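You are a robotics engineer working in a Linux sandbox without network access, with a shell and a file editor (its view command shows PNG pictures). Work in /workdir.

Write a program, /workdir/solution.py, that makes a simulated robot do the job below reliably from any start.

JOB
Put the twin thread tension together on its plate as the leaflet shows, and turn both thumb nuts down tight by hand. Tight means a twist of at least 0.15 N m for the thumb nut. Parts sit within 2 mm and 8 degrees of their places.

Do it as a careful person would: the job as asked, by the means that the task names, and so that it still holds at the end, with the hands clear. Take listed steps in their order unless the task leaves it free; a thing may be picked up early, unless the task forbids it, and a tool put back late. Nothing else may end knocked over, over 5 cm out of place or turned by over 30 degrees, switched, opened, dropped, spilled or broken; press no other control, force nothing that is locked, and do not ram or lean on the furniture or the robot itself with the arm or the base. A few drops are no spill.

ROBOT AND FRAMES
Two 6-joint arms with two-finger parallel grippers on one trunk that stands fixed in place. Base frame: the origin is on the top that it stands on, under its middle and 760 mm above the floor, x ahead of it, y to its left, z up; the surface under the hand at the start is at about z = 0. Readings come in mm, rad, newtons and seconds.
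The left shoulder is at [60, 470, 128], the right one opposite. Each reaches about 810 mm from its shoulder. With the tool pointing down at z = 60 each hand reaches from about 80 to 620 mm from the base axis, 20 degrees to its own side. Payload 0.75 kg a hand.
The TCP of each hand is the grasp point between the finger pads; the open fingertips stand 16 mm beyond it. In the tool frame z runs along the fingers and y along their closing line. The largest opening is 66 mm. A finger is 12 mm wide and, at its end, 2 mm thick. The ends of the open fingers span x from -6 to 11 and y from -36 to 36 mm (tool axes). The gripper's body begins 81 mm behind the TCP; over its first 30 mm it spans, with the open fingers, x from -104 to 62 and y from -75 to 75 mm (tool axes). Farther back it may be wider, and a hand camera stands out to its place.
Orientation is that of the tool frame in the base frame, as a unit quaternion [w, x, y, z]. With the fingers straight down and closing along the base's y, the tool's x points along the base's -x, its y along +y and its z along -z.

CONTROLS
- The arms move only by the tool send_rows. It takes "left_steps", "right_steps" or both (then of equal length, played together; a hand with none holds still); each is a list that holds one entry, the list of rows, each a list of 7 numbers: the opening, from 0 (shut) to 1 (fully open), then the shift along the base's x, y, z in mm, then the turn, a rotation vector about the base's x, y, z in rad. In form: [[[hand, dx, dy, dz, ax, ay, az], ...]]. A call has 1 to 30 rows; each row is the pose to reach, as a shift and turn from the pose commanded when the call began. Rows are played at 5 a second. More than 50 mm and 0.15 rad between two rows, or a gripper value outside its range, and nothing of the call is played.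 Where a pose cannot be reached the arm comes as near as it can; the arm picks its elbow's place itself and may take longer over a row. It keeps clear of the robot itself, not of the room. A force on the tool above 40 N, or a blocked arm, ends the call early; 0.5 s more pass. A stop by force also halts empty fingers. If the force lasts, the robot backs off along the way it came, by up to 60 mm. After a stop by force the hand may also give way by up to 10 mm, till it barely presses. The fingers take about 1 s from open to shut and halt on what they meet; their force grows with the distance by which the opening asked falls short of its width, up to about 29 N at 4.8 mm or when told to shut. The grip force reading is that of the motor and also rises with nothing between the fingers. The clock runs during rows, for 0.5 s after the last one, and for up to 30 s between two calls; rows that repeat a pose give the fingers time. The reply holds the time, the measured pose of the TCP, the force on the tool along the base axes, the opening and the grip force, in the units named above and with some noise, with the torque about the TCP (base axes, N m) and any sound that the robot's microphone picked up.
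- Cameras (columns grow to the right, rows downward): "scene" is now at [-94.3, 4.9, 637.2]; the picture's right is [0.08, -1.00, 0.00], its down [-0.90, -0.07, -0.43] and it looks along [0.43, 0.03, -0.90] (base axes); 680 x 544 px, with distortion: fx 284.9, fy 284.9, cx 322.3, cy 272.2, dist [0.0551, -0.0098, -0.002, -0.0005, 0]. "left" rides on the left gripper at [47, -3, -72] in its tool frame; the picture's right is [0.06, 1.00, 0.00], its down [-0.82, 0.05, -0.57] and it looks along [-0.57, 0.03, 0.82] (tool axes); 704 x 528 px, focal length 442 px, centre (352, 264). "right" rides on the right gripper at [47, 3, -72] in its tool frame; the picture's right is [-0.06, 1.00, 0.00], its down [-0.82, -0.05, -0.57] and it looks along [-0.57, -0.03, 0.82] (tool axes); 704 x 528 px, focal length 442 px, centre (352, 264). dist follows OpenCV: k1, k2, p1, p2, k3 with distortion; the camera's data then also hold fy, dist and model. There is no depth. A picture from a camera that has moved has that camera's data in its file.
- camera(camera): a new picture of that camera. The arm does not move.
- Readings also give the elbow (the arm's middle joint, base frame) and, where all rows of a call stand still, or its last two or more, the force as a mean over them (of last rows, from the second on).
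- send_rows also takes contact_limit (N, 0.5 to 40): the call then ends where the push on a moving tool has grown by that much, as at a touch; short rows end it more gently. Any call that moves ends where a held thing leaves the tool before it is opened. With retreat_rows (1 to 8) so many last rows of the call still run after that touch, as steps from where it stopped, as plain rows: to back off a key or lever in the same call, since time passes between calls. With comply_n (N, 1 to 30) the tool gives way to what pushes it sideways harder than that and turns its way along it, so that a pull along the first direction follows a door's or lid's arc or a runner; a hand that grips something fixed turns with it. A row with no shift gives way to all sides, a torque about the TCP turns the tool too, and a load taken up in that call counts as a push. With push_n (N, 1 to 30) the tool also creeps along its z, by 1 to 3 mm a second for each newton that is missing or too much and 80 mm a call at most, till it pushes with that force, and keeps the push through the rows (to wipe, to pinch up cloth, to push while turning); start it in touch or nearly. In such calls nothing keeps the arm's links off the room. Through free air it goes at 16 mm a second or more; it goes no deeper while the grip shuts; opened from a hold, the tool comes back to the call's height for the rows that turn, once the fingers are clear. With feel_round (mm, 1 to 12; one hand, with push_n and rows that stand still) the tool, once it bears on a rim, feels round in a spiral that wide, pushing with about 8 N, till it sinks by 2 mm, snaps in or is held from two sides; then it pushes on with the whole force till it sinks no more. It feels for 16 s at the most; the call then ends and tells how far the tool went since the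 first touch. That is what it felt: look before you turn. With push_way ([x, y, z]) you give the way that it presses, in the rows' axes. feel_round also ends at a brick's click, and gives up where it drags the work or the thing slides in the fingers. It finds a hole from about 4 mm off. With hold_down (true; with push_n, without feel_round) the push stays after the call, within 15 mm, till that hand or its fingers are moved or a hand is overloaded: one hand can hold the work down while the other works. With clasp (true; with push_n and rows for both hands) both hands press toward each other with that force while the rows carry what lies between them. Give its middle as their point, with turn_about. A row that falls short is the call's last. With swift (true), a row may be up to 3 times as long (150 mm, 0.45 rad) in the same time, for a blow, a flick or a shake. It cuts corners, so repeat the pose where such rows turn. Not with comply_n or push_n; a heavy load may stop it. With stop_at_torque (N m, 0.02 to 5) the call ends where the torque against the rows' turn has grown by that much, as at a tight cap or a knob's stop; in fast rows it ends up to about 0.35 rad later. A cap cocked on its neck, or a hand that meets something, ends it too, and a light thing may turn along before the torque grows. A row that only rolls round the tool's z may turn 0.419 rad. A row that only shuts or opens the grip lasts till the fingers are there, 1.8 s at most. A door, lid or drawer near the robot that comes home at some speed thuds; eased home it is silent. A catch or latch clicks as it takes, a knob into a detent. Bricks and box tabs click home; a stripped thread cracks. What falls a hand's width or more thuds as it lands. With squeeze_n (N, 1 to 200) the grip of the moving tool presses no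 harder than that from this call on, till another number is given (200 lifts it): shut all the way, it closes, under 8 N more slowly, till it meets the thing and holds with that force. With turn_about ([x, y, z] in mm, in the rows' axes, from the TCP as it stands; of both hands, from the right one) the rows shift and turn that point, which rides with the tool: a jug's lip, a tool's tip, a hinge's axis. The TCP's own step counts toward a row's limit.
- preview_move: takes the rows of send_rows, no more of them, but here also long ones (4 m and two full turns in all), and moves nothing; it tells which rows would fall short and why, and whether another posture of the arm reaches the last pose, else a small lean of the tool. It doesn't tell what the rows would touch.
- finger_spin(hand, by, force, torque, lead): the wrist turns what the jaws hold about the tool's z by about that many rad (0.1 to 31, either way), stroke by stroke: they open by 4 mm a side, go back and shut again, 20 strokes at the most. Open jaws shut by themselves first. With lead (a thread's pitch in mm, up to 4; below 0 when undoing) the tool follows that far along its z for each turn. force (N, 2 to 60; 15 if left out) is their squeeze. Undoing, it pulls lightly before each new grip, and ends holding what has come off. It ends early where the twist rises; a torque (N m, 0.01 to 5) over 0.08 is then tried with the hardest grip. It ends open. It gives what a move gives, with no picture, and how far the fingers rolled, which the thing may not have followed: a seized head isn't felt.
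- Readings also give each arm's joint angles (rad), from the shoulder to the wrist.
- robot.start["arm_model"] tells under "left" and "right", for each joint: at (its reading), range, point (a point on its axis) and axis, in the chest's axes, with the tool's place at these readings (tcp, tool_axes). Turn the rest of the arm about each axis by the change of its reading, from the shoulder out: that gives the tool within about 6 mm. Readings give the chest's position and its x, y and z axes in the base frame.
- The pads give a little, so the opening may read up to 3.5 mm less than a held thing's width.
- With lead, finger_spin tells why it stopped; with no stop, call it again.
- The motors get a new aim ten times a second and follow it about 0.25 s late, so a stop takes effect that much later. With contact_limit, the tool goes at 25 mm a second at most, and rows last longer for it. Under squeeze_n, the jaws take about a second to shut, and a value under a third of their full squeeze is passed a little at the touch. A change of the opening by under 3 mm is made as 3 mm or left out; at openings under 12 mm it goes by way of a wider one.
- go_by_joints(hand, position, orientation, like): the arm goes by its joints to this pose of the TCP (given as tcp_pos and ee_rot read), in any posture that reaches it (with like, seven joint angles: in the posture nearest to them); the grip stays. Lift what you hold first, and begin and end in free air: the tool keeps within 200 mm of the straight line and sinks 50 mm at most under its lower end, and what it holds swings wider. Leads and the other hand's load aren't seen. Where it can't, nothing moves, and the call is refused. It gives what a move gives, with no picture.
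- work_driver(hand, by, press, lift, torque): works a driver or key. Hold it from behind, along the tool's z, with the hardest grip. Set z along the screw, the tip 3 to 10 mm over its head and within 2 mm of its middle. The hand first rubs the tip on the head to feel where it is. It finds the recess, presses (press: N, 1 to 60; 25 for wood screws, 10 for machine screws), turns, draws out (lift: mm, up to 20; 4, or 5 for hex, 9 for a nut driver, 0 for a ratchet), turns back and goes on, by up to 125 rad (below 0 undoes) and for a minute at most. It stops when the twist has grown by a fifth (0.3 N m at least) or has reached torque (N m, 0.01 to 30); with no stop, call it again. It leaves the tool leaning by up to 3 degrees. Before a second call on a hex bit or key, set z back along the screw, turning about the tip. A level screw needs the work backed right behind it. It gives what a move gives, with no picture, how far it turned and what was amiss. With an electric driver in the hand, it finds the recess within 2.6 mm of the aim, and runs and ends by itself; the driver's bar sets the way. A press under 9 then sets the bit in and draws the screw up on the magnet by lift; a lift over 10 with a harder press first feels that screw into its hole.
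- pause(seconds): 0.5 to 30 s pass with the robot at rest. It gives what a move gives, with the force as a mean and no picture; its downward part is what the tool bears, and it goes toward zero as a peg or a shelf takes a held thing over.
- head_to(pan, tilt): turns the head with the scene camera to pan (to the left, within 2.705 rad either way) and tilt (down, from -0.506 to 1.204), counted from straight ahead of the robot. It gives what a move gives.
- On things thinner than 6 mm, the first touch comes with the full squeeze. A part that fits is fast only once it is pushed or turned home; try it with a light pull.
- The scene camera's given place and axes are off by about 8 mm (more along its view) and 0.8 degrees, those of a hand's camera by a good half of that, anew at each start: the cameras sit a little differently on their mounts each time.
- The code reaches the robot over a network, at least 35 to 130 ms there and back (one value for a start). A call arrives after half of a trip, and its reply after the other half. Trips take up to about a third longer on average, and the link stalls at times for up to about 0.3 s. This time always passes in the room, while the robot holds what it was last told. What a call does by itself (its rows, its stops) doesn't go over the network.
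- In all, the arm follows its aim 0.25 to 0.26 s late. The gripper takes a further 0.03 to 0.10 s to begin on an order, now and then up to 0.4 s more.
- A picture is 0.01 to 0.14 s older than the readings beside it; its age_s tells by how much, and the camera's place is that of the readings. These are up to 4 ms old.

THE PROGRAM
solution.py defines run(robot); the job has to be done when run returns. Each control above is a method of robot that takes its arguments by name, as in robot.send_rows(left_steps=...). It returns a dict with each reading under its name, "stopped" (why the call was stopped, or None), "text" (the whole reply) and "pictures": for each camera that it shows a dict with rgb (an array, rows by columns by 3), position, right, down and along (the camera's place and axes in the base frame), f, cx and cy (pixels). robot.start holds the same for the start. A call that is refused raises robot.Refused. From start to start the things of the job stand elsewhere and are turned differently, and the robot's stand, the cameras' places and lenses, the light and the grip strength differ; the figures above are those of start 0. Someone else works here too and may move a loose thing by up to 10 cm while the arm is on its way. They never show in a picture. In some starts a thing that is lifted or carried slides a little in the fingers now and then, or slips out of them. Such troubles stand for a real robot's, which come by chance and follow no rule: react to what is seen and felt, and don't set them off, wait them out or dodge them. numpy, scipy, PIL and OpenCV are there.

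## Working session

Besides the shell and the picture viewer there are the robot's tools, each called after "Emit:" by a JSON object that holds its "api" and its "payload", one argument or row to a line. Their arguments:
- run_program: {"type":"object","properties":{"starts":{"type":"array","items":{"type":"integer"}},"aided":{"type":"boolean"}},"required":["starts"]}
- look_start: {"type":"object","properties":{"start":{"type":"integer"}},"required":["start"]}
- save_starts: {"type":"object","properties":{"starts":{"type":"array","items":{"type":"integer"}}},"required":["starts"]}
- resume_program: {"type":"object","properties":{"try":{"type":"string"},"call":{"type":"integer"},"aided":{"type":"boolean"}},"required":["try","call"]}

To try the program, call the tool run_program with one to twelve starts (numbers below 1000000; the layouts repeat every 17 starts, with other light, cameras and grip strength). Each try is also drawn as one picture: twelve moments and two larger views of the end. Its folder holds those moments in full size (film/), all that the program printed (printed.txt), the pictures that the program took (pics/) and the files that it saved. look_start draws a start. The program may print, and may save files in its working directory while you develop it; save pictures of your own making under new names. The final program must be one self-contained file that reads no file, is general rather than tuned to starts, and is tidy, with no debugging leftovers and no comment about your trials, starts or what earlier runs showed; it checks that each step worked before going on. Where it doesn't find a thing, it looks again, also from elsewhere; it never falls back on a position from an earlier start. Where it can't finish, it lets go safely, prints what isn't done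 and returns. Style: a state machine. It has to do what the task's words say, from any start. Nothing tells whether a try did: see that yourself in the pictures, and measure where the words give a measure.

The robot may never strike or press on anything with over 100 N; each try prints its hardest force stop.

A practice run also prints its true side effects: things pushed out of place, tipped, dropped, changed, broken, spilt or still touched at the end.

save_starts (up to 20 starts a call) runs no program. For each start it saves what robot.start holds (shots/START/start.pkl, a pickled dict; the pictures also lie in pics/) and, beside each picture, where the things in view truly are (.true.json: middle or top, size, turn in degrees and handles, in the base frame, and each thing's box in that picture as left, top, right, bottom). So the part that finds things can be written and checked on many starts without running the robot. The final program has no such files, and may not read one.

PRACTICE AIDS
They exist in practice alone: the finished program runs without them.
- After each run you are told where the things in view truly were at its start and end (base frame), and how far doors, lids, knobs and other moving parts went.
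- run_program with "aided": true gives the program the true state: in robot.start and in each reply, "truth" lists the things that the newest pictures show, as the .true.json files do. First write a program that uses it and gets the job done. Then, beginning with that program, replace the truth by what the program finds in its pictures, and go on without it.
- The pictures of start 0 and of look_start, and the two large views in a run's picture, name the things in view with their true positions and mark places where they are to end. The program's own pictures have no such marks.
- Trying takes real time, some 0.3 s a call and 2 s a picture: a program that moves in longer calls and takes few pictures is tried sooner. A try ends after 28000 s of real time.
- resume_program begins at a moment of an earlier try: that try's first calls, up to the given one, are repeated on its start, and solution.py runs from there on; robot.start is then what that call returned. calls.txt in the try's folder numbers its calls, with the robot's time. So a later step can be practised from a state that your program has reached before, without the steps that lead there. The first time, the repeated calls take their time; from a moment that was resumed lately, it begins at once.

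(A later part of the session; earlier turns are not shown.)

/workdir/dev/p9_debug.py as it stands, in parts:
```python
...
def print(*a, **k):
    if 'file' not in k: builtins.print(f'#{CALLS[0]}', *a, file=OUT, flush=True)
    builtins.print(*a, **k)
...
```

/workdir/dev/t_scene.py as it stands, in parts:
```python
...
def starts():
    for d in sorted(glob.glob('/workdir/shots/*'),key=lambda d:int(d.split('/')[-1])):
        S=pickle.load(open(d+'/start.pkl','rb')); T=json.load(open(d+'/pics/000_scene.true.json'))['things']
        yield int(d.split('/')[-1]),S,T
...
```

```bash
cd /workdir/dev && cat p5_arm.py p9_debug.py
```

```text
# ---------------------------------------------------------------- the arms

JOINTS = [0, 1, 3, 4, 5, 6]
BASE, SHOULDER, ELBOW, FOREARM, WRIST, ROLL = range(6)


class Trouble(Exception):
    """A step did not come off."""


def fingers_down(position, yaw=0.0, point=(0, 0, 0), lean=0.0):
    """The tool pose that points down and has this point of the tool at position."""
    axes = turn(Z * yaw) @ np.diag([-1.0, 1, -1]) @ turn(Y * lean)
    return frame(position - axes @ point, axes)


def lifted(pose, height):
    return frame(Z * height) @ pose


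class Chain:
    """The kinematics of an arm, from the robot's own model of it."""

    def __init__(self, model, chest):
        self.at = np.array(model['at'])[JOINTS]
        self.points = np.array(model['point'])[JOINTS] + chest
        self.axes = unit(np.array(model['axis'])[JOINTS])
        self.tool = frame(model['tcp'] + chest, turn(turn_of(np.transpose(model['tool_axes']))))
        self.roll_sign = np.sign(self.axes[ROLL] @ self.tool[:3, 2])
        self.points[ROLL], self.axes[ROLL] = self.tool[:3, 3], self.roll_sign * self.tool[:3, 2]
        self.shoulder = self.points[SHOULDER]
        self.wrist = carry(inverse(self.tool), self.points[WRIST])
        self.length = np.linalg.norm(np.diff(self.points[[SHOULDER, ELBOW, WRIST]], axis=0), axis=1).sum()

    def pose(self, angles, point=(0, 0, 0)):
        """The tool's pose, and how a point of it shifts and turns with each joint."""
        moved, pivots, axes = np.eye(4), [], []
        for pivot, axis, angle in zip(self.points, self.axes, angles - self.at):
            pivots.append(carry(moved, pivot))
            axes.append(moved[:3, :3] @ axis)
            moved = moved @ swing(turn(axis * angle), pivot)
        pose = moved @ self.tool
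        return pose, np.hstack([np.cross(axes, carry(pose, point) - pivots), axes]).T

    def leaned(self, pose):
        """The pose, leaned outward about the TCP as far as the arm needs to reach it."""
        axis = unit(np.cross(pose[:3, 3] - self.shoulder, Z))
        for _ in range(50):
            if np.linalg.norm(carry(pose, self.wrist) - self.shoulder) < self.length - 12:
                return pose
            pose = swing(turn(0.01 * axis), pose[:3, 3]) @ pose
        raise Trouble('a place is out of reach')

    def solve(self, goal, angles):
        """The joint angles for a pose, in the posture nearest to the given angles."""
        for _ in range(30):
            pose, slopes = self.pose(angles)
            miss = np.concatenate([goal[:3, 3] - pose[:3, 3], turn_of(goal[:3, :3] @ pose[:3, :3].T)])
            step = np.linalg.lstsq(slopes, miss, rcond=1e-5)[0]
            angles = angles + step / max(1, np.abs(step).max() / 0.4)
            if np.abs(step).max() < 1e-5:
                break
        return angles

    def slack(self, angles):
        """How far each joint's aim leads it while it turns down and up, by sag and friction."""
        reach = np.linalg.norm((self.pose(angles)[0][:3, 3] - self.shoulder)[:2])
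        return (np.array([-3, -3 - 0.082 * reach, -9 - 0.02 * reach, -3, -4, -4]) / 1000,
                np.array([3, 7 - 0.021 * reach, 3 - 0.008 * reach, 3, 5, 4]) / 1000)


class Arm:
    """One arm with its camera. Poses are in the base frame as this arm's camera has taught it."""

    def __init__(self, robot, name, side):
        self.robot, self.name, self.side = robot, name, side
        self.chain = Chain(robot.start['arm_model'][name], np.array(robot.start['chest position']))
        self.bias = np.zeros(6)
        self.doubt = np.diag(np.array([0, 0.015, 0.02, 0.035, 0.035, 0]) ** 2)
        self.opening = FULL_OPENING
        self.note(robot.start)
        self.mount = inverse(self.pose) @ camera_pose(robot.start['pictures'][name])
        self.aim = self.taught_at = self.angles

    def note(self, reply):
        read = frame(reply[self.name + '_tcp_pos'],
                     Rotation.from_quat(np.roll(reply[self.name + '_ee_rot'], -1)).as_matrix())
        self.angles = self.chain.solve(read, np.array(reply[self.name + '_joint angles'])[JOINTS])
        self.width = reply[self.name + '_gripper_width']
        self.force = np.array(reply[self.name + '_wrist_force'])
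        self.twist = -read[:3, 2] @ reply[self.name + '_wrist_torque']
        self.reply = reply

    @property
    def pose(self):
        return self.chain.pose(self.angles + self.bias)[0]

    # -- moving

    def anchor(self):
        """Sends the arm to where it stands, so that its commanded pose is known exactly."""
        self.aim = self.angles
        pose = self.chain.pose(self.aim)[0]
        self.note(self.robot.go_by_joints(
            hand=self.name, position=pose[:3, 3].tolist(), like=self.reply[self.name + '_joint angles'],
            orientation=np.roll(Rotation.from_matrix(pose[:3, :3]).as_quat(), 1).tolist()))

    def rows(self, aims):
        start = self.chain.pose(self.aim)[0]
        rows = [[self.opening / FULL_OPENING, *(pose[:3, 3] - start[:3, 3]),
                 *turn_of(pose[:3, :3] @ start[:3, :3].T)]
                for pose, _ in map(self.chain.pose, aims)]
        return {self.name + '_steps': [np.array(rows).tolist()]}

    def send(self, aims, rest=1, **options):
        """Commands these joint angles in turn."""
        aims = aims + aims[-1:] * rest
        for batch in (aims[k:k + 30] for k in range(0, len(aims), 30)):
            self.note(self.robot.send_rows(**self.rows(batch), **options))
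            if self.reply['stopped'] or 'out of reach' in self.reply['text']:
                self.aim = self.angles
                raise Trouble(f'the {self.name} arm was stopped: {self.reply["stopped"] or "out of reach"}')
            self.aim = batch[-1]

    def plan(self, goals, step):
        """The aims that take the tool along straight lines through these poses."""
        here, path = self.pose, [self.angles]
        for goal in map(self.chain.leaned, goals):
            shift, twist = goal[:3, 3] - here[:3, 3], turn_of(goal[:3, :3] @ here[:3, :3].T)
            count = 1 + int(max(np.linalg.norm(shift), np.linalg.norm(twist) * 280) / step)
            for share in np.arange(1, count + 1) / count:
                between = frame(here[:3, 3] + share * shift, turn(share * twist) @ here[:3, :3])
                path.append(self.chain.solve(between, path[-1] + self.bias) - self.bias)
            here = goal
        lead, aims = self.aim - self.angles, []
        for angles, ahead in zip(path, path[1:] + path[-1:]):
            lead = np.clip(lead + 10 * (ahead - angles), *self.chain.slack(angles))
            aims.append(angles + lead)
        return aims

    def move(self, *goals, step=25):
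        self.send(self.plan(goals, step))

    def can_move(self, *goals):
        try:
            return 'fall short' not in self.robot.preview_move(**self.rows(self.plan(goals, 15)[-30:]))['text']
        except Trouble:
            return False

    def nudge(self, joints, axes, shift, point):
        """Shifts a point of the tool along some base axes, using as many joints and no others."""
        slopes = self.chain.pose(self.angles + self.bias, point)[1]
        step = np.zeros(6)
        step[joints] = np.linalg.solve(slopes[np.ix_(axes, joints)], shift)
        low, high = self.chain.slack(self.angles)
        margin = 0.008 + 0.4 * (high - low)
        lead = np.clip(self.aim - self.angles, low - margin, high + margin)
        taut = np.clip(lead + 10 * step, np.minimum(low, lead), np.maximum(high, lead))
        self.send([self.angles + taut, self.angles + taut + step])

    def ease(self, weight):
        """Takes the strain off the joints, leaving the shoulder a weight from -1 (light) to 1."""
        low, high = self.chain.slack(self.angles)
        self.send([self.angles + (low + high + weight * np.eye(6)[SHOULDER] * (high - low)) / 2], rest=0)

    def settle(self, goal, point, across, below, above):
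        """Brings a point of the tool to its place at goal, within these distances (mm)."""
        goal = self.chain.leaned(goal)
        for _ in range(16):
            miss = carry(goal, point) - carry(self.pose, point)
            aside = np.linalg.norm(miss[:2])
            if aside > 4 or abs(miss[2]) > 7 or np.linalg.norm(np.cross(goal[:3, 2], self.pose[:3, 2])) > 0.03:
                self.move(goal, step=8)
            elif not -above < miss[2] < below:
                self.nudge([SHOULDER], [2], miss[2:], point)
            elif aside > across:
                self.nudge([BASE, WRIST], [0, 1], miss[:2], point)
            else:
                return True
        return False

    def roll(self, by, step=0.4, **options):
        """Turns the hand about its own axis, clockwise as seen from behind it."""
        count = 1 + int(abs(by) / step)
        way = np.eye(6)[ROLL] * self.chain.roll_sign * by / count
        self.send([self.aim + way * (k + 1) for k in range(count)], rest=2, **options)

    def set_fingers(self, opening, **options):
        self.opening = opening
        self.send([self.aim], rest=4, **options)

    def let_go(self, opening):
        """Stops pressing on anything, then opens."""
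        self.ease(0)
        self.set_fingers(opening)

    # -- seeing

    def picture(self):
        return self.robot.camera(camera=self.name)['pictures'][self.name]

    def calibrate(self):
        """Finds how the camera sits on the hand from the edges of the open fingers."""
        shot = Shot(self.picture(), self.mount)
        fit = shot.fit(lambda eye: fingers_outline(self.width), np.eye(4), (6, 6, 0.03), reach=70)
        if fit.share < 0.7:
            raise Trouble(f'the {self.name} camera does not show its fingers')
        self.mount = inverse(fit.pose) @ self.mount

    def look(self):
        shot = Shot(self.picture(), self.pose @ self.mount)
        for side in (1, -1):
            shot.block(carry(self.pose, np.vstack([finger_corners(self.width, side, rise) for rise in (0, 70)])))
        return shot

    def learn(self, level):
        """Corrects the joints' offsets by the measured pose of a thing that stands on the table."""
        seen = inverse(self.pose) @ level
        self.doubt = self.doubt + np.diag([0, 1, 1, 1, 1, 0]) * 1e-4 * np.sum((self.angles - self.taught_at) ** 2)
        slopes = self.chain.pose(self.angles + self.bias, seen[:3, 3])[1][2:5]
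        miss = np.array([-level[2, 3], *turn_of(turn_onto(level[:3, 2], Z))[:2]])
        noise = np.diag([1.5, 0.006, 0.006]) ** 2
        gain = self.doubt @ slopes.T @ np.linalg.inv(slopes @ self.doubt @ slopes.T + noise)
        self.bias, self.doubt = self.bias + gain @ miss, self.doubt - gain @ slopes @ self.doubt
        self.taught_at = self.angles
        return self.pose @ seen


import pickle, json, sys, time
np.set_printoptions(precision=2, suppress=True, linewidth=220)
LOG = dict(moves=[], fits=[], shots=[], states=[], scenes=[])
CALLS = [0]
TAG = ['']
OUT = open('trace.txt', 'w')
def trace(*a): print(*a, file=OUT, flush=True)
import builtins
def print(*a, **k):
    if 'file' not in k: builtins.print(f'#{CALLS[0]}', *a, file=OUT, flush=True)
    builtins.print(*a, **k)
class Spy:
    def __init__(s, r): s.r = r; s.start = r.start; s.Refused = r.Refused; s.truth = None
    def __getattr__(s, n):
        f = getattr(s.r, n)
        def g(**k):
            CALLS[0] += 1
            out = f(**k)
            if out.get('truth'): s.truth = out['truth']
            extra = [l for l in out['text'].split('\n') if l and not l.startswith(('left_', 'right_', 'chest', 'head', 'clock')) and 'joints allow' not in l and not l.startswith('stops so far')]
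            if n == 'camera' and k['camera'] == 'scene': LOG['scenes'].append(dict(call=CALLS[0], truth=out.get('truth'), **{a: b for a, b in out['pictures']['scene'].items() if a != 'rgb'})); trace(f'   #{CALLS[0]} scene')
            elif n not in ('send_rows', 'camera'): trace(f'   #{CALLS[0]} {n}', ' | '.join(extra)[:200])
            elif n == 'send_rows' and extra : trace(f'   #{CALLS[0]} !!', ' | '.join(extra)[:500])
            return out
        return g
_send = Arm.send
def send(self, aims, rest=1, **o):
    q0, a0 = self.angles, self.aim
    who = sys._getframe(1).f_code.co_name
    try: _send(self, aims, rest, **o)
    finally:
        LOG['moves'].append(dict(call=CALLS[0], arm=self.name, who=who, q0=q0, a0=a0, aims=np.array(aims[-3:]), want=getattr(self, 'want', None), got=self.angles, n=len(aims), force=self.force, tag=TAG[0], tcp=self.chain.pose(self.angles)[0][:3, 3], clock=self.reply['clock']))
        e = self.pose[:3, 3] - self.want[:3, 3] if who == 'move' and self.want is not None else ''
        trace(f'   #{CALLS[0]} {self.name[0]} {who[:5]} n={len(aims)} daim', np.round((aims[-1] - a0) * 1000).astype(int), 'dq', np.round((self.angles - q0) * 1000).astype(int), 'lead', np.round((self.aim - self.angles) * 1000).astype(int), 'at', np.round(self.pose[:3, 3], 1), 'F', self.force, 'w', self.width, 'err', e)
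Arm.send = send
_plan = Arm.plan
def plan(self, goals, step):
    self.want = goals[-1] if goals else None
    return _plan(self, goals, step)
Arm.plan = plan
_snap = Arm.snap
def snap(self):
    s = _snap(self); s.call = CALLS[0]; s.k = 0
    LOG['shots'].append(dict(call=s.call, arm=self.name, pose=self.pose, mount=self.mount, width=self.width, read=s.read, angles=self.angles, bias=self.bias, truth=self.robot.truth))
    return s
Arm.snap = snap
_measure = Arm.measure
def measure(self, shot, outline, expected, *a, **k):
    fit = _measure(self, shot, outline, expected, *a, **k); pose, share, count = fit; count = int(count)
    T = inverse(self.pose @ self.mount) @ pose
    name = getattr(outline, '__name__', None) or outline.func.__name__ + ''.join(' ' + x.name for x in outline.args if hasattr(x, 'name'))
    if share > 0.5 or not name.startswith('part_outline'): trace(f'   #{shot.call} fit {name} {share:.2f}/{count} at', pose[:3, 3], 'moved', pose[:3, 3] - expected[:3, 3], 'tilt', pose[:2, 2] * 57.3)
    pts, px, n, t = shot.lay(outline, T)
    state = np.zeros(len(px), int)
    if len(px):
        off, st = shot.steps(px, n, t, 2.5); state = np.where(shot.clear(px), np.where((np.abs(off) < 1.2) & (st > 5), 1, 2), 0)
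    LOG['fits'].append(dict(call=shot.call, arm=self.name, T=T, px=px.astype(np.float32), state=state, share=share, count=count, expected=inverse(self.pose @ self.mount) @ expected, tag=TAG[0], name=name))
    return fit
Arm.measure = measure
_compare = Job.compare
def compare(self, *a, **k):
    p = _compare(self, *a, **k); trace(f'   #{CALLS[0]} OFFSET', p[:3, 3], 'tilt', p[:2, 2] * 57.3, 'grip', self.grip[:3, 3], self.grip[:2, 2] * 57.3); return p
Job.compare = compare
def plain(v):
    if isinstance(v, (Station, Arm, Chain)): return ('obj', type(v).__name__, {k: plain(x) for k, x in vars(v).items() if k not in ('robot', 'reply')})
    if isinstance(v, Kind): return ('kind', v.name)
    if hasattr(v, '_fields'): return ('named', type(v).__name__, [plain(x) for x in v])
    if isinstance(v, np.ndarray): return ('arr', v.tolist())
    if isinstance(v, list): return [plain(x) for x in v]
    if isinstance(v, tuple): return ('tup', [plain(x) for x in v])
    if isinstance(v, (np.floating, np.integer, np.bool_)): return v.item()
    if isinstance(v, (int, float, str, bool)) or v is None: return v
    return None
def spy_state(name):
    f = getattr(Job, name)
    def g(self):
        TAG[0] = f'{self.station.name} {self.kind.name} {name}'
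        trace(f'== #{CALLS[0]} {TAG[0]} t={self.arm.reply.get("clock")}')
        LOG['states'].append(dict(call=CALLS[0], name=name, stations=plain(self.stations), left=len(self.steps), rest={k: plain(v) for k, v in vars(self).items() if k not in ('robot', 'stations', 'steps', 'station')}))
        return f(self)
    g.__name__ = name
    setattr(Job, name, g)
for name in 'prepare survey seek_on_board seek_on_table take bring thread lower check advance start_nut tighten retreat give_up set_down finish run_down press search fetch'.split():
    if hasattr(Job, name): spy_state(name)
_run = run
def run(robot):
    t0 = time.process_time()
    try: _run(Spy(robot))
    finally:
        import gzip
        pickle.dump(LOG, gzip.open('log.pkl.gz', 'wb'))
        print('cpu', round(time.process_time() - t0), 'calls', CALLS[0])
```

```bash
cd /workdir/dev && cat p7_job.py
```

```text
# ---------------------------------------------------------------- the job

FIRM_TWIST = 0.22
Grasp = namedtuple('Grasp', 'yaw lean pinch')


def sure(fit, what, least=0.6):
    if fit.share < least:
        raise Trouble(f'{what} is not where it was expected')
    return fit.pose


def tilt(pose):
    return math.acos(np.clip(pose[2, 2], -1, 1))


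def apart(a, b):
    return math.hypot(a[0] - b[0], a[1] - b[1])


class Station:
    """A stud, the arm on its side, and what that arm knows of the things around it."""

    def __init__(self, robot, name, side):
        self.name, self.side, self.arm = name, side, Arm(robot, name, side)
        self.tip = stud_foot(side) + (STUD_TIP - SLAB_TOP) * Z
        self.rest = fingers_down(np.array([220.0, side * 370, 200]))
        self.stack, self.pegged = [], []
        self.plate = self.board = self.shift = None

    @property
    def seat(self):
        return stud_foot(self.side) + Z * sum(kind.height for kind, _ in self.stack)


class Job:
    """The state machine. Each state is a method that returns the next state."""
    TRIES = 6

    def __init__(self, robot):
        self.robot = robot
        self.stations = [Station(robot, 'left', 1), Station(robot, 'right', -1)]
        self.steps = [(kind, station) for kind in LEAFLET_ORDER for station in self.stations]
        self.kind, self.station = self.steps[0]
        self.view = self.earlier = self.part = self.grasp = self.grip = None
        self.troubles, self.free_twists, self.tight = 0, [], False

    @property
    def arm(self):
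        return self.station.arm

    def outline(self, eye):
        return part_outline(self.kind, eye)

    def plate_outline(self, eye, added=()):
        return plate_outline(eye, [*added, *(part for station in self.stations for part in station.stack)])

    def run(self):
        state = self.prepare
        while state:
            try:
                state = state()
            except (Trouble, self.robot.Refused) as trouble:
                print(f'{self.station.name} {self.kind.name}: {trouble}')
                self.troubles += 1
                state = self.retreat if self.troubles < self.TRIES else None

    # -- finding things

    def prepare(self):
        self.robot.head_to(pan=0, tilt=1.12)
        for station in self.stations:
            station.arm.anchor()
            station.arm.move(station.rest)
            station.arm.calibrate()
        return self.survey

    def survey(self):
        self.view = TopView(self.robot.camera(camera='scene')['pictures']['scene'])
        if not self.troubles:
            self.earlier = self.view
        station, arm = self.station, self.arm
        if station.plate is None:
            rough = self.view.plate()
            if rough is None:
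                raise Trouble('the plate is not in view')
            arm.move(fingers_down(carry(rough, 0.6 * station.tip * Y) + (-25, 0, 175)))
            fit = arm.measure(arm.look(), self.plate_outline, rough, (20, 15, 0.08), 150 * Z, 130)
            station.plate = arm.learn(sure(fit, 'the plate'))
            station.shift = (station.plate - rough)[:3, 3] * (1, 1, 0)
        boards = self.view.boards()
        if len(boards) == 2:
            station.board = frame(station.shift) @ max(boards, key=lambda board: station.side * board[1, 3])
        return self.seek_on_table if self.kind is NUT else self.seek_on_board

    def seek_on_board(self):
        station, arm = self.station, self.arm
        if station.board is None:
            raise Trouble('the peg board is not in view')
        arm.move(fingers_down(station.board[:3, 3] + 170 * Z, -1.2 * station.side, (-45, 0, 0)))
        shot = arm.look()
        fit = arm.measure(shot, board_outline, station.board, (15, 12, 0.06), 150 * Z, 130)
        board = sure(fit, 'the peg board')
        station.pegged = []
        for peg in PEGS:
            shares = {kind: arm.measure(shot, partial(part_outline, kind), board @ frame(peg), (1.5, 1.5, 0.005)).share
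                      for kind in (PAD, DISC, SPRING)}
            station.pegged += [(kind, peg) for kind in shares if shares[kind] == max(*shares.values(), 0.65)][:1]
        fit = arm.measure(shot, partial(board_outline, parts=station.pegged), board, (5, 5, 0.03))
        station.board = arm.learn(fit.pose)
        pegs = [peg for kind, peg in station.pegged if kind is self.kind]
        if len(pegs) < self.steps.count(self.steps[0]):
            return self.seek_on_table
        self.part = station.board @ frame(pegs[0])
        return self.take

    def seek_on_table(self):
        station, arm = self.station, self.arm
        places = self.view.changes(self.earlier)[:4]
        if self.kind is NUT:
            tips = at_height(carry(station.plate, [other.tip for other in self.stations]) - station.shift,
                             self.view.eye, TopView.LEVEL)
            nuts = [place for place in self.view.nuts() if min(apart(place, tip) for tip in tips) > 30]
            places = sorted(nuts[:len(self.steps)], key=lambda place: -station.side * place[1])[:1] + places
        for place in places:
            self.part = frame(place + station.shift)
            self.choose_grasp(150, 120)
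            arm.move(self.at_part(160), self.at_part(120))
            fit = arm.measure(arm.look(), self.outline, self.part, (12, 4, 0.01), reach=100)
            if fit.share > 0.7:
                self.part = fit.pose
                return self.take
        raise Trouble('it is not to be found')

    # -- taking a part

    def at_part(self, height=0):
        """The tool's pose for the chosen grasp, this far above the part."""
        return fingers_down(self.part[:3, 3] + height * Z, self.grasp.yaw, self.grasp.pinch, self.grasp.lean)

    def clearance(self, pose):
        """The least gap between the hand and the things around the part, the leaflet included."""
        station, points = self.station, carry(pose, hand_points(2 * self.kind.radius + 16))
        posts = [(carry(station.plate, (0, y, SLAB_TOP)), 42) for y in (-55, -20, 20, 55)]
        posts += [(carry(station.plate, other.tip + 10 * Z), 17) for other in self.stations]
        if station.board is not None:
            posts += [(carry(station.board, peg + SPRING.height * Z), 12) for peg in PEGS]
        gaps = [np.maximum(np.linalg.norm(points[:, :2] - top[:2], axis=1) - radius, points[:, 2] - top[2])
                for top, radius in posts if apart(top, self.part[:, 3]) > 15]
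        leaflet = max(self.part[0, 3] + 30, station.plate[0, 3] + 90) + 0.49 * points[:, 2]
        return np.min(gaps + [leaflet - points[:, 0]])

    def tips_over_foot(self):
        """How far above the part's underside the fingertips take it."""
        if self.kind is NUT:
            return 4.5
        return -4 if self.part[2, 3] > 15 else 0

    def choose_grasp(self, high, low):
        """Takes the grasp with the most room among those that the arm reaches at these heights."""
        arm, side = self.arm, self.station.side
        out = unit((self.part[:3, 3] - arm.chain.shoulder) * (1, 1, 0))
        outward = math.atan2(out[1], out[0])
        depth = FINGERTIP + self.tips_over_foot()
        rated = []
        for lean in (0, 0.2, 0.35):
            for yaw in outward + np.arange(-20, 21) * 0.15:
                if -2.8 < side * yaw < 1.8:
                    self.grasp = Grasp(yaw, lean, np.array([PINCH_X + 9 * lean, 0, depth]))
                    room = min(self.clearance(self.at_part(low)), 25)
                    rated.append((room - 3 * abs(yaw - outward) - 60 * lean, self.grasp))
        for margin in (8, 2):
            nearer = frame(-margin * out)
            for _, self.grasp in sorted(rated, key=lambda item: -item[0]):
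                above, below = self.at_part(high), self.at_part(low)
                if arm.can_move(above, below, nearer @ below, nearer @ above):
                    return
        raise Trouble('no grasp reaches it')

    def holds(self):
        return self.arm.opening == 0 and -6 < self.arm.width - 2 * self.kind.radius < 2

    def take(self):
        self.choose_grasp(100, 0)
        kind, arm, pinch = self.kind, self.arm, self.grasp.pinch
        arm.opening = 2 * kind.radius + 16
        arm.move(self.at_part(max(120 - self.part[2, 3], 75)), self.at_part(42))
        self.part = sure(arm.measure(arm.look(), self.outline, self.part, (5, 4, 0.005), reach=30), 'it')
        arm.settle(self.at_part(4), pinch, 2, 3, 4)
        self.part = sure(arm.measure(arm.look(), self.outline, self.part, (3, 3, 0.005)), 'it')
        if self.tips_over_foot() == 0:
            arm.settle(self.at_part(4), pinch, 1, 2, 4)
            arm.settle(self.at_part(), pinch, 4, 3, 0.8)
        else:
            arm.settle(self.at_part(), pinch, 1.3 if kind is NUT else 0.8, 2.5, 2)
        arm.set_fingers(0, squeeze_n=12 if kind is PAD else 200)
        if not self.holds():
            raise Trouble('the fingers did not close on it')
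        self.grip = inverse(arm.pose) @ self.part
        fit = arm.measure(arm.look(), self.outline, self.part, (2, 2, 0.03), kind.height * Z)
        self.grip = inverse(arm.pose) @ sure(fit, 'it')
        arm.move(lifted(arm.pose, 20), step=5)
        return self.bring

    # -- putting it on its stud

    def over_stud(self, height):
        """The tool's pose that holds the part upright on the stud's axis, this far above the tip."""
        plate, pose = self.station.plate, fingers_down(np.zeros(3))
        pose = frame(axes=turn_onto((pose @ self.grip)[:3, 2], plate[:3, 2])) @ pose
        return frame(carry(plate, self.station.tip + height * Z) - carry(pose, self.grip[:3, 3])) @ pose

    def see_plate(self, shot, part, slack):
        """Measures the plate past the part; gives the part's pose from the tip of the stud."""
        station, arm = self.station, self.arm
        shot.block(carry(inverse(arm.pose @ arm.mount) @ part, part_hull(self.kind)))
        fit = arm.measure(shot, self.plate_outline, station.plate, slack, station.tip)
        station.plate = sure(fit, 'the plate', 0.5)
        return inverse(station.plate @ frame(station.tip)) @ part

    def compare(self, slack=(1.5, 1.5, 0.006), slide=(2, 2, 0.05)):
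        """Looks at the held part and the plate; gives the part's pose from the tip of the stud."""
        arm = self.arm
        shot = arm.look()
        fit = arm.measure(shot, self.outline, arm.pose @ self.grip, slide, self.kind.height * Z)
        self.grip = inverse(arm.pose) @ sure(fit, 'it', 0.5)
        return self.see_plate(shot, fit.pose, slack)

    def bring(self):
        arm, over = self.arm, self.over_stud(28)
        arm.move(lifted(arm.pose, max(over[2, 3] - arm.pose[2, 3], 0)), over)
        self.compare((5, 5, 0.02), (3, 3, 0.1))
        return self.thread

    def thread(self):
        arm = self.arm
        arm.settle(self.over_stud(7), self.grip[:3, 3], 1.5, 4, 4)
        part, stalls = self.compare(), 0
        for _ in range(26):
            height, aside = part[2, 3], np.linalg.norm(part[:2, 3])
            if height < -2.2 and aside < 1.5:
                return self.lower
            if tilt(part) > 0.2 or aside > 5 or stalls > 5:
                break
            if aside > (1.0 if stalls == 0 else 0.5) and (height > 1 or stalls > 1):
                arm.nudge([BASE, WRIST], [0, 1], -part[:2, 3], self.grip[:3, 3])
            else:
                arm.nudge([SHOULDER], [2], [min(3.5 - height, -3)], self.grip[:3, 3])
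            part = self.compare()
            stalls = stalls + 1 if height - 0.4 < part[2, 3] < 1 else 0
        raise Trouble('it did not go onto the stud')

    def lower(self):
        station, arm = self.station, self.arm
        if self.kind is NUT:
            self.part = arm.pose @ self.grip
            return self.start_nut
        drop = FINGERTIP - self.grip[2, 3] + 6
        place = carry(station.plate, station.seat + max(drop, 3) * Z)
        arm.move(frame(place - carry(arm.pose, self.grip[:3, 3])) @ arm.pose, step=4)
        if self.compare()[2, 3] > -5:
            raise Trouble('it does not slide down the stud')
        arm.let_go(2 * self.kind.radius + 14)
        return self.check

    def check(self):
        """Looks from aside whether the part is on the stud, and whether it sits in its place."""
        station, arm, kind, seat = self.station, self.arm, self.kind, self.station.seat
        tip = carry(station.plate, station.tip)
        arm.move(lifted(arm.pose, max(tip[2] + 40 - arm.pose[2, 3], 0)), step=12)
        arm.opening, self.grip = FULL_OPENING, None
        if kind is NUT:
            arm.anchor()
        arm.move(fingers_down(tip + (-20, 0, 40)))
        shot = arm.look()
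        outline = partial(self.plate_outline, added=[(kind, seat)])
        station.plate = sure(arm.measure(shot, outline, station.plate, (3, 3, 0.015), station.tip), 'the plate')
        for rise in np.arange(-1, (station.tip - seat)[2], 6):
            fit = arm.measure(shot, self.outline, station.plate @ frame(seat + rise * Z), (0.5, 3, 0.03))
            self.part, part = fit.pose, inverse(station.plate @ frame(seat)) @ fit.pose
            print('SEATED', station.name, kind.name, part[:3, 3], round(tilt(part), 2), round(fit.share, 2), file=OUT)
            if fit.share > 0.55 and part[2, 3] > -1.6:
                if kind is NUT and not self.tight:
                    return self.start_nut
                return self.advance if part[2, 3] < 2.5 and tilt(part) < 0.14 else self.take
        self.free_twists, self.tight = [], False
        raise Trouble('it is not on the stud')

    def advance(self):
        self.station.stack.append((self.kind, self.station.seat))
        self.arm.move(lifted(self.arm.pose, 20), self.station.rest)
        self.steps.pop(0)
        self.troubles, self.free_twists, self.tight = 0, [], False
        if not self.steps:
            return None
        self.kind, self.station = self.steps[0]
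        return self.survey

    # -- turning a nut down

    def start_nut(self):
        self.arm.let_go(44)
        self.grip = frame((0, 0, FINGERTIP + 1), np.diag([-1.0, 1, -1]))
        self.free_twists.append(0.06)
        return self.run_down

    def run_down(self):
        """One stroke: grips the nut and turns it by half a turn, or until it resists."""
        station, arm = self.station, self.arm
        shot = arm.look()
        self.part = sure(arm.measure(shot, self.outline, self.part, (3, 3, 0.03), NUT.height * Z), 'it')
        height = self.see_plate(shot, self.part, (3, 3, 0.015))[2, 3]
        gap = height + (station.tip - station.seat)[2]
        print('NUT gap', round(gap, 2), (inverse(arm.pose) @ self.part)[:3, 3], self.free_twists[-1:], file=OUT)
        if len(self.free_twists) > 24:
            raise Trouble('it does not run down the thread')
        arm.settle(self.over_stud(height), self.grip[:3, 3], 1.8, 5, 3.5)
        arm.ease(0.6 if gap > 4.5 else 0.2)
        arm.roll(-1.5)
        arm.set_fingers(0, squeeze_n=200)
        if not self.holds():
            raise Trouble('the fingers did not close on it')
        try:
            arm.roll(3, step=0.4 if gap > 1.4 else 0.11, stop_at_torque=FIRM_TWIST)
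        except Trouble:
            if gap > 1.4:
                raise
            return self.tighten
        self.free_twists.append(arm.twist)
        arm.set_fingers(40)
        arm.roll(-1.5)
        return self.run_down

    def tighten(self):
        """Leans on the nut until the twist exceeds that of the free strokes by enough."""
        arm, needed = self.arm, FIRM_TWIST + np.median(self.free_twists)
        for _ in range(12):
            arm.roll(0.015)
            print('TWIST', round(arm.twist, 3), round(needed, 3), arm.angles[ROLL], file=OUT)
            self.tight = arm.twist > needed
            if self.tight:
                break
        arm.let_go(40)
        return self.check

    # -- when a step has failed

    def retreat(self):
        arm = self.arm
        if self.free_twists or not self.holds():
            arm.let_go(min(max(arm.width + 10, 2 * self.kind.radius + 16), FULL_OPENING))
        arm.move(lifted(arm.pose, max(150 - arm.pose[2, 3], 0)), step=12)
        arm.anchor()
        if self.grip is not None and self.holds():
            return self.bring
        if apart(arm.pose[:, 3], carry(self.station.plate, self.station.tip)) < 30 and self.grip is not None:
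            return self.check
        arm.opening, self.grip = FULL_OPENING, None
        arm.move(self.station.rest)
        return self.survey


def run(robot):
    Job(robot).run()
```

```bash
cd /workdir/dev && cat t_drop.py t_fit.py x2.py resume.py show.py runs.py tr.sh common.py t_top.py t_scene.py; ls ../runs; ls ../shots
```

```text
import sys; sys.path.insert(0,'/workdir/dev')
from t_fit import *
ims=[]; rng=np.random.default_rng(1)
for r in sorted(glob.glob('/workdir/runs/019_*')):
    L=load_run(r.split('/')[-1])
    for d in L.get('drops',[]):
        kind=KINDS[d['kind']]
        if sys.argv[1:] and kind.name.split()[1] not in sys.argv[1:]: continue
        shot,eye=get_shot(L,d['call']); c=np.array(d['truth']['centre']); t0=time.time()
        u,v=pix(shot,c)[0].astype(int)
        mid=kind.height/2*Z; fits=[]
        for level in (3,SLAB_TOP+3):
            for k,axes in enumerate(attitudes(kind)):
                e=frame(axes=axes)@frame(-mid); e=frame((*(c[:2]+(8,-8)),level-carry(e,part_hull(kind))[:,2].min()))@e
                f=shot.fit(partial(part_outline,kind),e,(15,2,0.2 if kind.height<5 else 0.08),mid,80); fits.append((f,k))
        W=lambda g: coil_match(shot,g.pose) if kind is SPRING else 1; fits.sort(key=lambda f:-f[0].score*f[0].share*W(f[0])**2); f,k=fits[0]; P=f.pose
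        print(r[-1],d['call'],kind.name,c,'err',carry(P,mid)-c,[(k,round(float(g.share),2),int(g.score),round(float(W(g)),2),round(math.degrees(math.acos((g.pose)[2,2])))) for g,k in fits[:3]],round(time.time()-t0,1))
        im=cv2.resize(cv2.getRectSubPix(image(L,d['call']),(140,140),(float(u),float(v))),None,fx=2,fy=2,interpolation=cv2.INTER_CUBIC)
        for p in shot.lay(partial(part_outline,kind),f.pose)[1]: cv2.circle(im,tuple(np.round(((p-(u,v)+70)*2-0.5)).astype(int)),1,(0,255,0),-1)
        cv2.putText(im,f"{r[-1]}#{d['call']} z{c[2]:.0f}",(2,14),0,0.5,(255,0,255),1); ims.append(im)
grid(ims,'/tmp/a.png',6)
import sys,time; sys.path.insert(0,'/workdir/dev')
from t_scene import *
from runs import *
exec(open('/workdir/dev/p5_arm.py').read())
KINDS={k.name:k for k in LEAFLET_ORDER}
def get_shot(L,c):
    s=L['shot'][c]; eye=s['pose']@s['mount']; shot=Shot(picture(L,c),eye)
    for side in (1,-1): shot.block(carry(s['pose'],np.vstack([finger_corners(s['width'],side,r) for r in (0,70)])))
    return shot,eye
def pix(shot,p): return shot.project(carry(inverse(shot.camera),np.atleast_2d(p)))
if __name__=='__main__':
  t0=time.time(); n=0; sh=[]
  for run in sys.argv[1:]:
    L=load_run(run); prev=None
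    for f in L['fits']:
        st=f['tag'].split()[-1]; first=st=='take' and prev!='take'; prev=st
        shot=None
        if first:
            kind=KINDS[' '.join(f['tag'].split()[1:-1])]; shot,eye=get_shot(L,f['call'])
            fit=shot.fit(partial(part_outline,kind),eye@f['expected'],(5,4,0.005),np.zeros(3),30)
        elif st=='seek_on_board' and f['name']=='board_outline' and n%3==0:
            shot,eye=get_shot(L,f['call']); fit=shot.fit(board_outline,eye@f['expected'],(15,12,0.06),150*Z,130)
        if shot is None: continue
        n+=1; d=np.linalg.norm((fit.pose-eye@f['T'])[:3,3]); sh.append(fit.share)
        if d>1 or fit.share<0.75: print(run,f['call'],f['tag'],'old %.2f new %.2f d %.1f'%(f['share'],fit.share,d))
  print(n,(time.time()-t0)/n,np.percentile(sh,[0,5,50]))

import random
DROPS = []
def bring(self):
    arm, st = self.arm, self.station
    rng = random.Random(int(abs(self.part[0, 3] * 1000)))
    mode = rng.choice([0, 1, 1, 1, 2, 2])
    over = self.over_stud(28)
    if mode == 0:
        arm.set_fingers(arm.width + 5)
    elif mode == 1:
        aims = arm.plan([lifted(arm.pose, max(over[2, 3] - arm.pose[2, 3], 0)), over], 25)[:30]
        rows = arm.rows(aims); k = rng.randrange(0, len(aims) - 1); arm.opening = arm.width + 6
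        for r in rows[arm.name + '_steps'][0][k:]: r[0] = arm.opening / FULL_OPENING
        arm.note(self.robot.send_rows(**rows)); arm.aim = aims[-1]
    else:
        arm.move(lifted(arm.pose, max(over[2, 3] - arm.pose[2, 3], 0)), over)
        arm.move(frame((rng.gauss(0, 1.5), rng.gauss(0, 1.5), 0)) @ self.over_stud(rng.uniform(6, 28)))
        arm.set_fingers(arm.width + 5)
    at = arm.pose[:3, 3]
    arm.move(lifted(arm.pose, max(150 - arm.pose[2, 3], 0))); arm.anchor(); arm.opening = FULL_OPENING; self.grip = None
    arm.move(st.rest)
    out = self.robot.camera(camera='scene')
    before = [np.array(t['centre']) for t in LAST[0] if t['name'] == self.kind.name]
    new = [t for t in out['truth'] if t['name'] == self.kind.name and min(np.linalg.norm(np.array(t['centre']) - b) for b in before) > 2]
    LAST[0] = out['truth']
    print('DROP', st.name, self.kind.name, mode, np.round(at), [(t['centre'], t.get('size')) for t in new])
    for t in new[:1]:
        self.part = frame(np.array(t['centre']) * (1, 1, 0))
        try:
            self.choose_grasp(170, 130)
            arm.move(self.at_part(170), self.at_part(130)); arm.look()
            DROPS.append(dict(call=CALLS[0], kind=self.kind.name, mode=mode, truth=t))
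        except Trouble as e: print(e)
        arm.move(lifted(arm.pose, 20), st.rest)
    LOG['drops'] = DROPS
    self.steps.pop(0)
    if not self.steps: return None
    self.kind, self.station = self.steps[0]; self.troubles = 0
    return self.survey
Job.bring = bring
LAST = [None]
_survey = Job.survey
def survey(self):
    if LAST[0] is None: LAST[0] = self.robot.camera(camera='scene')['truth']
    return _survey(self)
Job.survey = survey
def retreat(self):
    arm = self.arm
    arm.let_go(50); arm.move(lifted(arm.pose, max(150 - arm.pose[2, 3], 0))); arm.anchor(); arm.opening = FULL_OPENING; self.grip = None
    arm.move(self.station.rest); self.steps.pop(0)
    if not self.steps: return None
    self.kind, self.station = self.steps[0]; self.troubles = 0
    return self.survey
Job.retreat = retreat
"""resume.py RUN CALL [state] [extra.py]: builds solution.py that goes on from the state snapshot at that call."""
import sys,gzip,pickle,glob,subprocess
run=glob.glob(f'/workdir/runs/{sys.argv[1]}')[0]; call=int(sys.argv[2])
L=pickle.load(gzip.open(run+'/log.pkl.gz'))
S=[s for s in L['states'] if s['call']==call]; print([s['name'] for s in S])
want=sys.argv[3] if len(sys.argv)>3 else None
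s=next((x for x in S if x['name']==want),S[0]); state=want or s['name']
files=sorted([f for f in glob.glob(run+'/pics/*_scene.png') if '/000_' not in f],key=lambda f:int(f.split('/')[-1].split('_')[0]))
files=files[len(files)-len(L['scenes']):]
import cv2,numpy as np,base64
scenes=[(sc,f) for sc,f in zip(L['scenes'],files) if sc['call']<=call]
clean=[x['call']+1 for x in L['states'] if x['name']=='survey' and x['rest']['troubles']==0 and x['call']<call]
def pack(sc,f): return ({k:np.array(v).tolist() for k,v in sc.items() if k in ('position','right','down','along','f','fy','cx','cy','dist')},base64.b64encode(open(f,'rb').read()).decode())
early=[x for x in scenes if x[0]['call'] in clean][-1:] or scenes[-1:]
code=f'''
SNAP = {s!r}
SCENES = {[pack(*x) for x in early+scenes[-1:]]!r}
def unplain(v, robot):
    if isinstance(v, list): return [unplain(x, robot) for x in v]
    if not isinstance(v, tuple): return v
    if v[0] == 'obj':
        o = object.__new__(globals()[v[1]]); vars(o).update({{k: unplain(x, robot) for k, x in v[2].items()}})
        if v[1] == 'Arm': o.robot = robot; o.note(robot.start)
        return o
    if v[0] == 'kind': return next(k for k in LEAFLET_ORDER if k.name == v[1])
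    if v[0] == 'named': return globals()[v[1]](*unplain(v[2], robot))
    if v[0] == 'arr': return np.array(v[1])
    return tuple(unplain(v[1], robot))
_Station = Station
_init = Job.__init__
def init(self, robot):
    import base64
    global Station
    ready = unplain(SNAP['stations'], robot)
    Station = lambda robot, name, side: ready[side < 0]
    _init(self, robot); Station = _Station
    vars(self).update({{k: unplain(v, robot) for k, v in SNAP['rest'].items()}})
    self.steps = self.steps[len(self.steps) - SNAP['left']:]
    self.kind, self.station = self.steps[0]
    self.earlier, self.view = [TopView(dict(d, rgb=np.ascontiguousarray(cv2.imdecode(np.frombuffer(base64.b64decode(b), np.uint8), 1)[..., ::-1]))) for d, b in SCENES]
    self.prepare = getattr(self, {state!r})
    CALLS[0] = {call}
    if 'patch' in globals(): patch(self)
Job.__init__ = init
'''
open('/workdir/dev/r_state.py','w').write(code)
subprocess.run(['/workdir/dev/build.sh','p7_job.py','p9_debug.py','r_state.py']+sys.argv[4:],check=True)
import sys,gzip,pickle,glob,argparse
sys.path.insert(0,'/workdir/dev'); from plot import *; from runs import *
a=argparse.ArgumentParser(); a.add_argument('run'); a.add_argument('calls',nargs='*',type=int); a.add_argument('-c',type=int,default=2); a.add_argument('-s',type=float,default=1); a.add_argument('--crop'); a.add_argument('--raw',action='store_true'); a.add_argument('-o',default='/tmp/a.png'); a.add_argument('--all',action='store_true')
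a=a.parse_args(); pass
L=load_run(a.run); ims=[]
for c in a.calls or [s['call'] for s in L['shots']]:
    im=image(L,c); s=a.s
    im=np.ascontiguousarray(cv2.resize(im,None,fx=s,fy=s,interpolation=cv2.INTER_CUBIC if s>1 else cv2.INTER_AREA))
    for f in L['fits']:
        if f['call']!=c or a.raw or (f['share']<0.3 and not a.all): continue
        for p,k in zip(f['px'],f['state']):
            if np.abs(p).max()<3000: cv2.circle(im,tuple(np.round(((p+0.5)*s-0.5)*16).astype(int)),int(16*max(1,s*0.5)),[(0,0,255),(0,220,0),(255,0,0)][k],-1,cv2.LINE_AA,4)
    if a.crop:
        x0,y0,x1,y1=[int(int(v)*s) for v in a.crop.split(',')]; im=np.ascontiguousarray(im[y0:y1,x0:x1])
    cv2.putText(im,str(c),(4,16),0,0.6,(255,0,255),2); ims.append(im)
grid(ims,a.o,a.c)
import glob,gzip,pickle,cv2,json,re,numpy as np
def find_run(r):
    g=sorted(glob.glob(f'/workdir/runs/{r}')) or sorted(glob.glob(f'/workdir/runs/{r}*')); return g[0]
def load_run(r):
    run=find_run(r); L=pickle.load(gzip.open(run+'/log.pkl.gz'))
    files=sorted([f for f in glob.glob(run+'/pics/*.png') if not f.split('/')[-1].startswith('000') and 'scene' not in f],key=lambda f:int(f.split('/')[-1].split('_')[0]))
    files=files[len(files)-len(L['shots']):]
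    L['file']={s['call']:f for s,f in zip(L['shots'],files)}; L['shot']={s['call']:s for s in L['shots']}; L['run']=run
    return L
def image(L,c): return np.ascontiguousarray(cv2.imread(L['file'][c])[...,::-1])
def picture(L,c):
    r=L['shot'][c]['read']
    return dict(rgb=image(L,c),f=442.4,cx=352,cy=264,position=r[:3,3],right=r[:3,0],down=r[:3,1],along=r[:3,2])
#!/bin/bash
# tr.sh run from to
awk -v a=$2 -v b=$3 '{ if (match($0,/#[0-9]+/)) n=substr($0,RSTART+1,RLENGTH-1)+0; if (n>=a && n<=b) print }' /workdir/runs/$1/trace.txt | sed 's/  */ /g; s/\[ /[/g; s/; the commanded pose is now the measured one//' | cut -c1-${4:-190}
import pickle,sys,time,glob,json
sys.path.insert(0,'/workdir/dev'); from plot import *; from viz import *; from kin import *
np.set_printoptions(precision=2,suppress=True,linewidth=200)
def darkmask(s):
    dark=(s.rgb.max(axis=2)<62)&(np.ptp(s.rgb,axis=2)<14); dark=cv2.morphologyEx(dark.astype(np.uint8),cv2.MORPH_OPEN,np.ones((5,5))); s.blocked=cv2.dilate(dark,np.ones((15,15)))
from runs import *
import sys; sys.path.insert(0,'/workdir/dev')
from t_scene import *
from runs import *
def scenes(run):
    L=load_run(run); files=sorted([f for f in glob.glob(L['run']+'/pics/*_scene.png') if '/000_' not in f],key=lambda f:int(f.split('/')[-1].split('_')[0]))
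    files=files[len(files)-len(L['scenes']):]
    return [dict(sc,rgb=np.ascontiguousarray(cv2.imread(f)[...,::-1])) for sc,f in zip(L['scenes'],files)]
if __name__=='__main__':
    p=scenes(sys.argv[1])[int(sys.argv[2])]; v=TopView(p)
    print(v.plate(),v.boards(),v.nuts())
    a=np.clip(v.shade*150,0,255).astype(np.uint8); g=np.repeat(np.clip(v.green/0.12*255,0,255).astype(np.uint8)[...,None],3,2)
    im=np.zeros((556,1280,3),np.uint8); im[:544,:680]=p['rgb']; im[:278,680:]=a; im[278:,680:]=g
    cv2.imwrite('/tmp/a.png',im[...,::-1])
import sys,glob,pickle,json,os
sys.path.insert(0,'/workdir/dev'); from plot import *
src=''.join(open(f'/workdir/dev/{p}.py').read() for p in 'p1_geom p2_edges p3_models p4_scene'.split()); exec(src)
np.set_printoptions(precision=2,suppress=True,linewidth=200)
def starts():
    for d in sorted(glob.glob('/workdir/shots/*'),key=lambda d:int(d.split('/')[-1])):
        S=pickle.load(open(d+'/start.pkl','rb')); T=json.load(open(d+'/pics/000_scene.true.json'))['things']
        yield int(d.split('/')[-1]),S,T
if __name__=='__main__':
    ims=[]
    for n,S,T in starts():
        v=TopView(S['pictures']['scene'])
        nuts=[np.array(t['centre']) for t in T if t['name']=='thumb nut']
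        f=v.nuts()
        print(n,len(nuts),[('OK' if min([np.linalg.norm((p-q)[:2]) for q in nuts]+[99])<30 else tuple(p[:2].astype(int).tolist())) for p in f], v.plate() is not None, len(v.boards()))
        if n in map(int,sys.argv[1:]): ims.append(np.clip(v.shade*150,0,255).astype(np.uint8))
    if ims: grid(ims,'/tmp/a.png',2)
002_start3
003_start0
004_start0
005_start0
006_start0
006_start13
006_start5
006_start7
007_start0
008_start0
008_start13
008_start5
008_start7
009_start0
009_start8
010_start8
011_start0
011_start8
012_start8
013_start8
014_start0
014_start1
014_start5
014_start8
016_start10
016_start11
016_start12
016_start14
016_start15
016_start16
016_start2
016_start4
016_start5
016_start6
016_start8
016_start9
017_start2
018_start17
018_start18
018_start19
018_start20
018_start21
018_start22
018_start24
018_start28
018_start29
018_start30
018_start31
018_start4
019_start0
019_start1
019_start3
019_start5
019_start6
019_start7
0
1
10
102
103
104
105
106
107
108
109
11
110
111
112
113
114
115
116
117
118
12
127
13
14
144
15
16
161
2
3
4
5
6
7
8
9
```

View /workdir/start0/pics/000_scene.png

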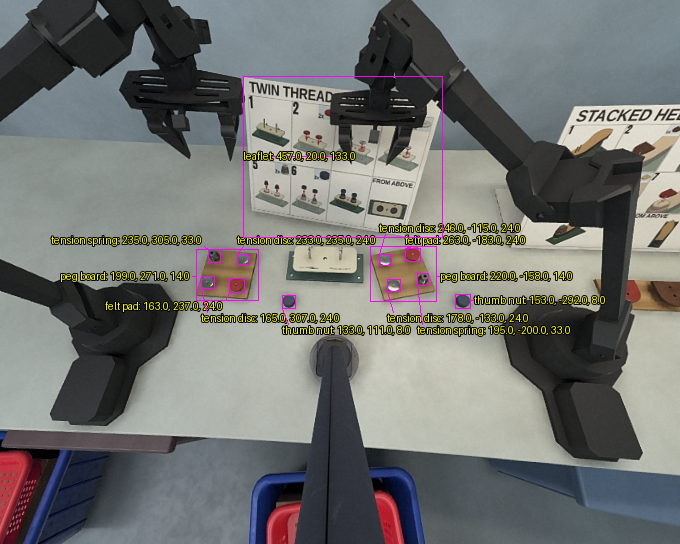

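```bash
cd /workdir/dev && cat > /tmp/lay.py <<'E'
import sys; sys.path.insert(0,'/workdir/dev')
from t_scene import *
for n,S,T in starts():
    if n>16: break
    d={}
    for t in T: d.setdefault(t['name'],[]).append(np.round(t['centre'][:2]).astype(int).tolist())
    print(n,{k:v for k,v in d.items() if k not in('felt pad','tension disc','tension spring')})
E
python /tmp/lay.py | cut -c1-260; python - <<'E'
import json
print([t for t in json.load(open('/workdir/shots/0/pics/000_scene.true.json'))['things'] if t['name'] in ('leaflet','peg board','tension disc')])
E
```

```text
0 {'thumb nut': [[133, 111], [153, -292]], 'leaflet': [[457, 20]], 'peg board': [[220, -158], [199, 271]]}
1 {'thumb nut': [[154, 27], [286, -247]], 'leaflet': [[478, 22], [399, -690]], 'peg board': [[163, -241], [130, 146]]}
2 {'thumb nut': [[77, 86], [188, -410]], 'leaflet': [[497, 4]], 'peg board': [[278, -300], [259, 175]]}
3 {'thumb nut': [[305, 90], [142, -218]], 'peg board': [[260, -117], [251, 295]], 'leaflet': [[496, 93]]}
4 {'thumb nut': [[183, 79], [248, -397]], 'leaflet': [[537, -21]], 'peg board': [[200, -146], [178, 265]]}
5 {'thumb nut': [[301, 305], [93, -340]], 'peg board': [[310, 180], [291, -247]], 'leaflet': [[525, 36]]}
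6 {'thumb nut': [[288, 151], [305, -343]], 'leaflet': [[451, -21]], 'peg board': [[121, 212], [178, -187]]}
7 {'thumb nut': [[29, 294], [89, -217]], 'leaflet': [[479, 141]], 'peg board': [[243, -225], [187, 254]]}
8 {'thumb nut': [[220, 267], [50, -341]], 'leaflet': [[475, -107]], 'peg board': [[259, 153], [257, -303]]}
9 {'thumb nut': [[29, 159], [258, -358]], 'peg board': [[228, 230], [168, -200]], 'leaflet': [[462, 31]]}
10 {'thumb nut': [[322, 235], [195, -374]], 'leaflet': [[499, -140]], 'peg board': [[209, 191], [244, -260]]}
11 {'thumb nut': [[147, 299], [310, -380]], 'leaflet': [[537, -117]], 'peg board': [[183, -254], [169, 124]]}
12 {'thumb nut': [[119, 259], [46, -283]], 'peg board': [[285, -251], [246, 162]], 'leaflet': [[521, -34]]}
13 {'thumb nut': [[162, 123], [68, -247]], 'peg board': [[287, -164], [261, 289]], 'leaflet': [[521, 83]]}
14 {'thumb nut': [[274, 430], [165, -346]], 'leaflet': [[489, -60]], 'peg board': [[210, -207], [99, 240]]}
15 {'thumb nut': [[185, 309], [258, -376]], 'leaflet': [[507, -86]], 'peg board': [[222, 195], [157, -246]]}
16 {'thumb nut': [[126, 179], [208, -443]], 'leaflet': [[537, -139]], 'peg board': [[239, 195], [153, -100]]}
[{'name': 'tension disc', 'centre': [165.0, 307.0, 24.0], 'size': [30.0, 30.0, 4.0], 'yaw': -92.0, 'tilt': 0, 'foot_top_z': [22.0, 26.0], 'box': [201, 276, 214, 288]}, {'name': 'tension disc', 'centre': [233.0, 235.0, 24.0], 'size': [30.0, 30.0, 4.0], 'yaw': -92.0, 'tilt': 0, 'foot_top_z': [22.0, 26.0], 'box': [237, 254, 249, 264]}, {'name': 'tension disc', 'centre': [178.0, -133.0, 24.0], 'size': [30.0, 30.0, 4.0], 'yaw': -76.0, 'tilt': 0, 'foot_top_z': [22.0, 26.0], 'box': [387, 279, 400, 291]}, {'name': 'tension disc', 'centre': [246.0, -115.0, 24.0], 'size': [30.0, 30.0, 4.0], 'yaw': -76.0, 'tilt': 0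, 'foot_top_z': [22.0, 26.0], 'box': [379, 254, 391, 265]}, {'name': 'leaflet', 'centre': [457.0, 20.0, 133.0], 'size': [420.0, 193.0, 265.0], 'yaw': -99.0, 'tilt': 0, 'foot_top_z': [0.0, 265.0], 'box': [243, 76, 442, 237]}, {'name': 'peg board', 'centre': [220.0, -158.0, 14.0], 'size': [124.0, 124.0, 28.0], 'yaw': -76.0, 'tilt': 0, 'foot_top_z': [0.0, 28.0], 'box': [370, 246, 436, 301]}, {'name': 'peg board', 'centre': [199.0, 271.0, 14.0], 'size': [124.0, 124.0, 28.0], 'yaw': -92.0, 'tilt': 0, 'foot_top_z': [0.0, 28.0], 'box': [196, 249, 258, 300]}]
```

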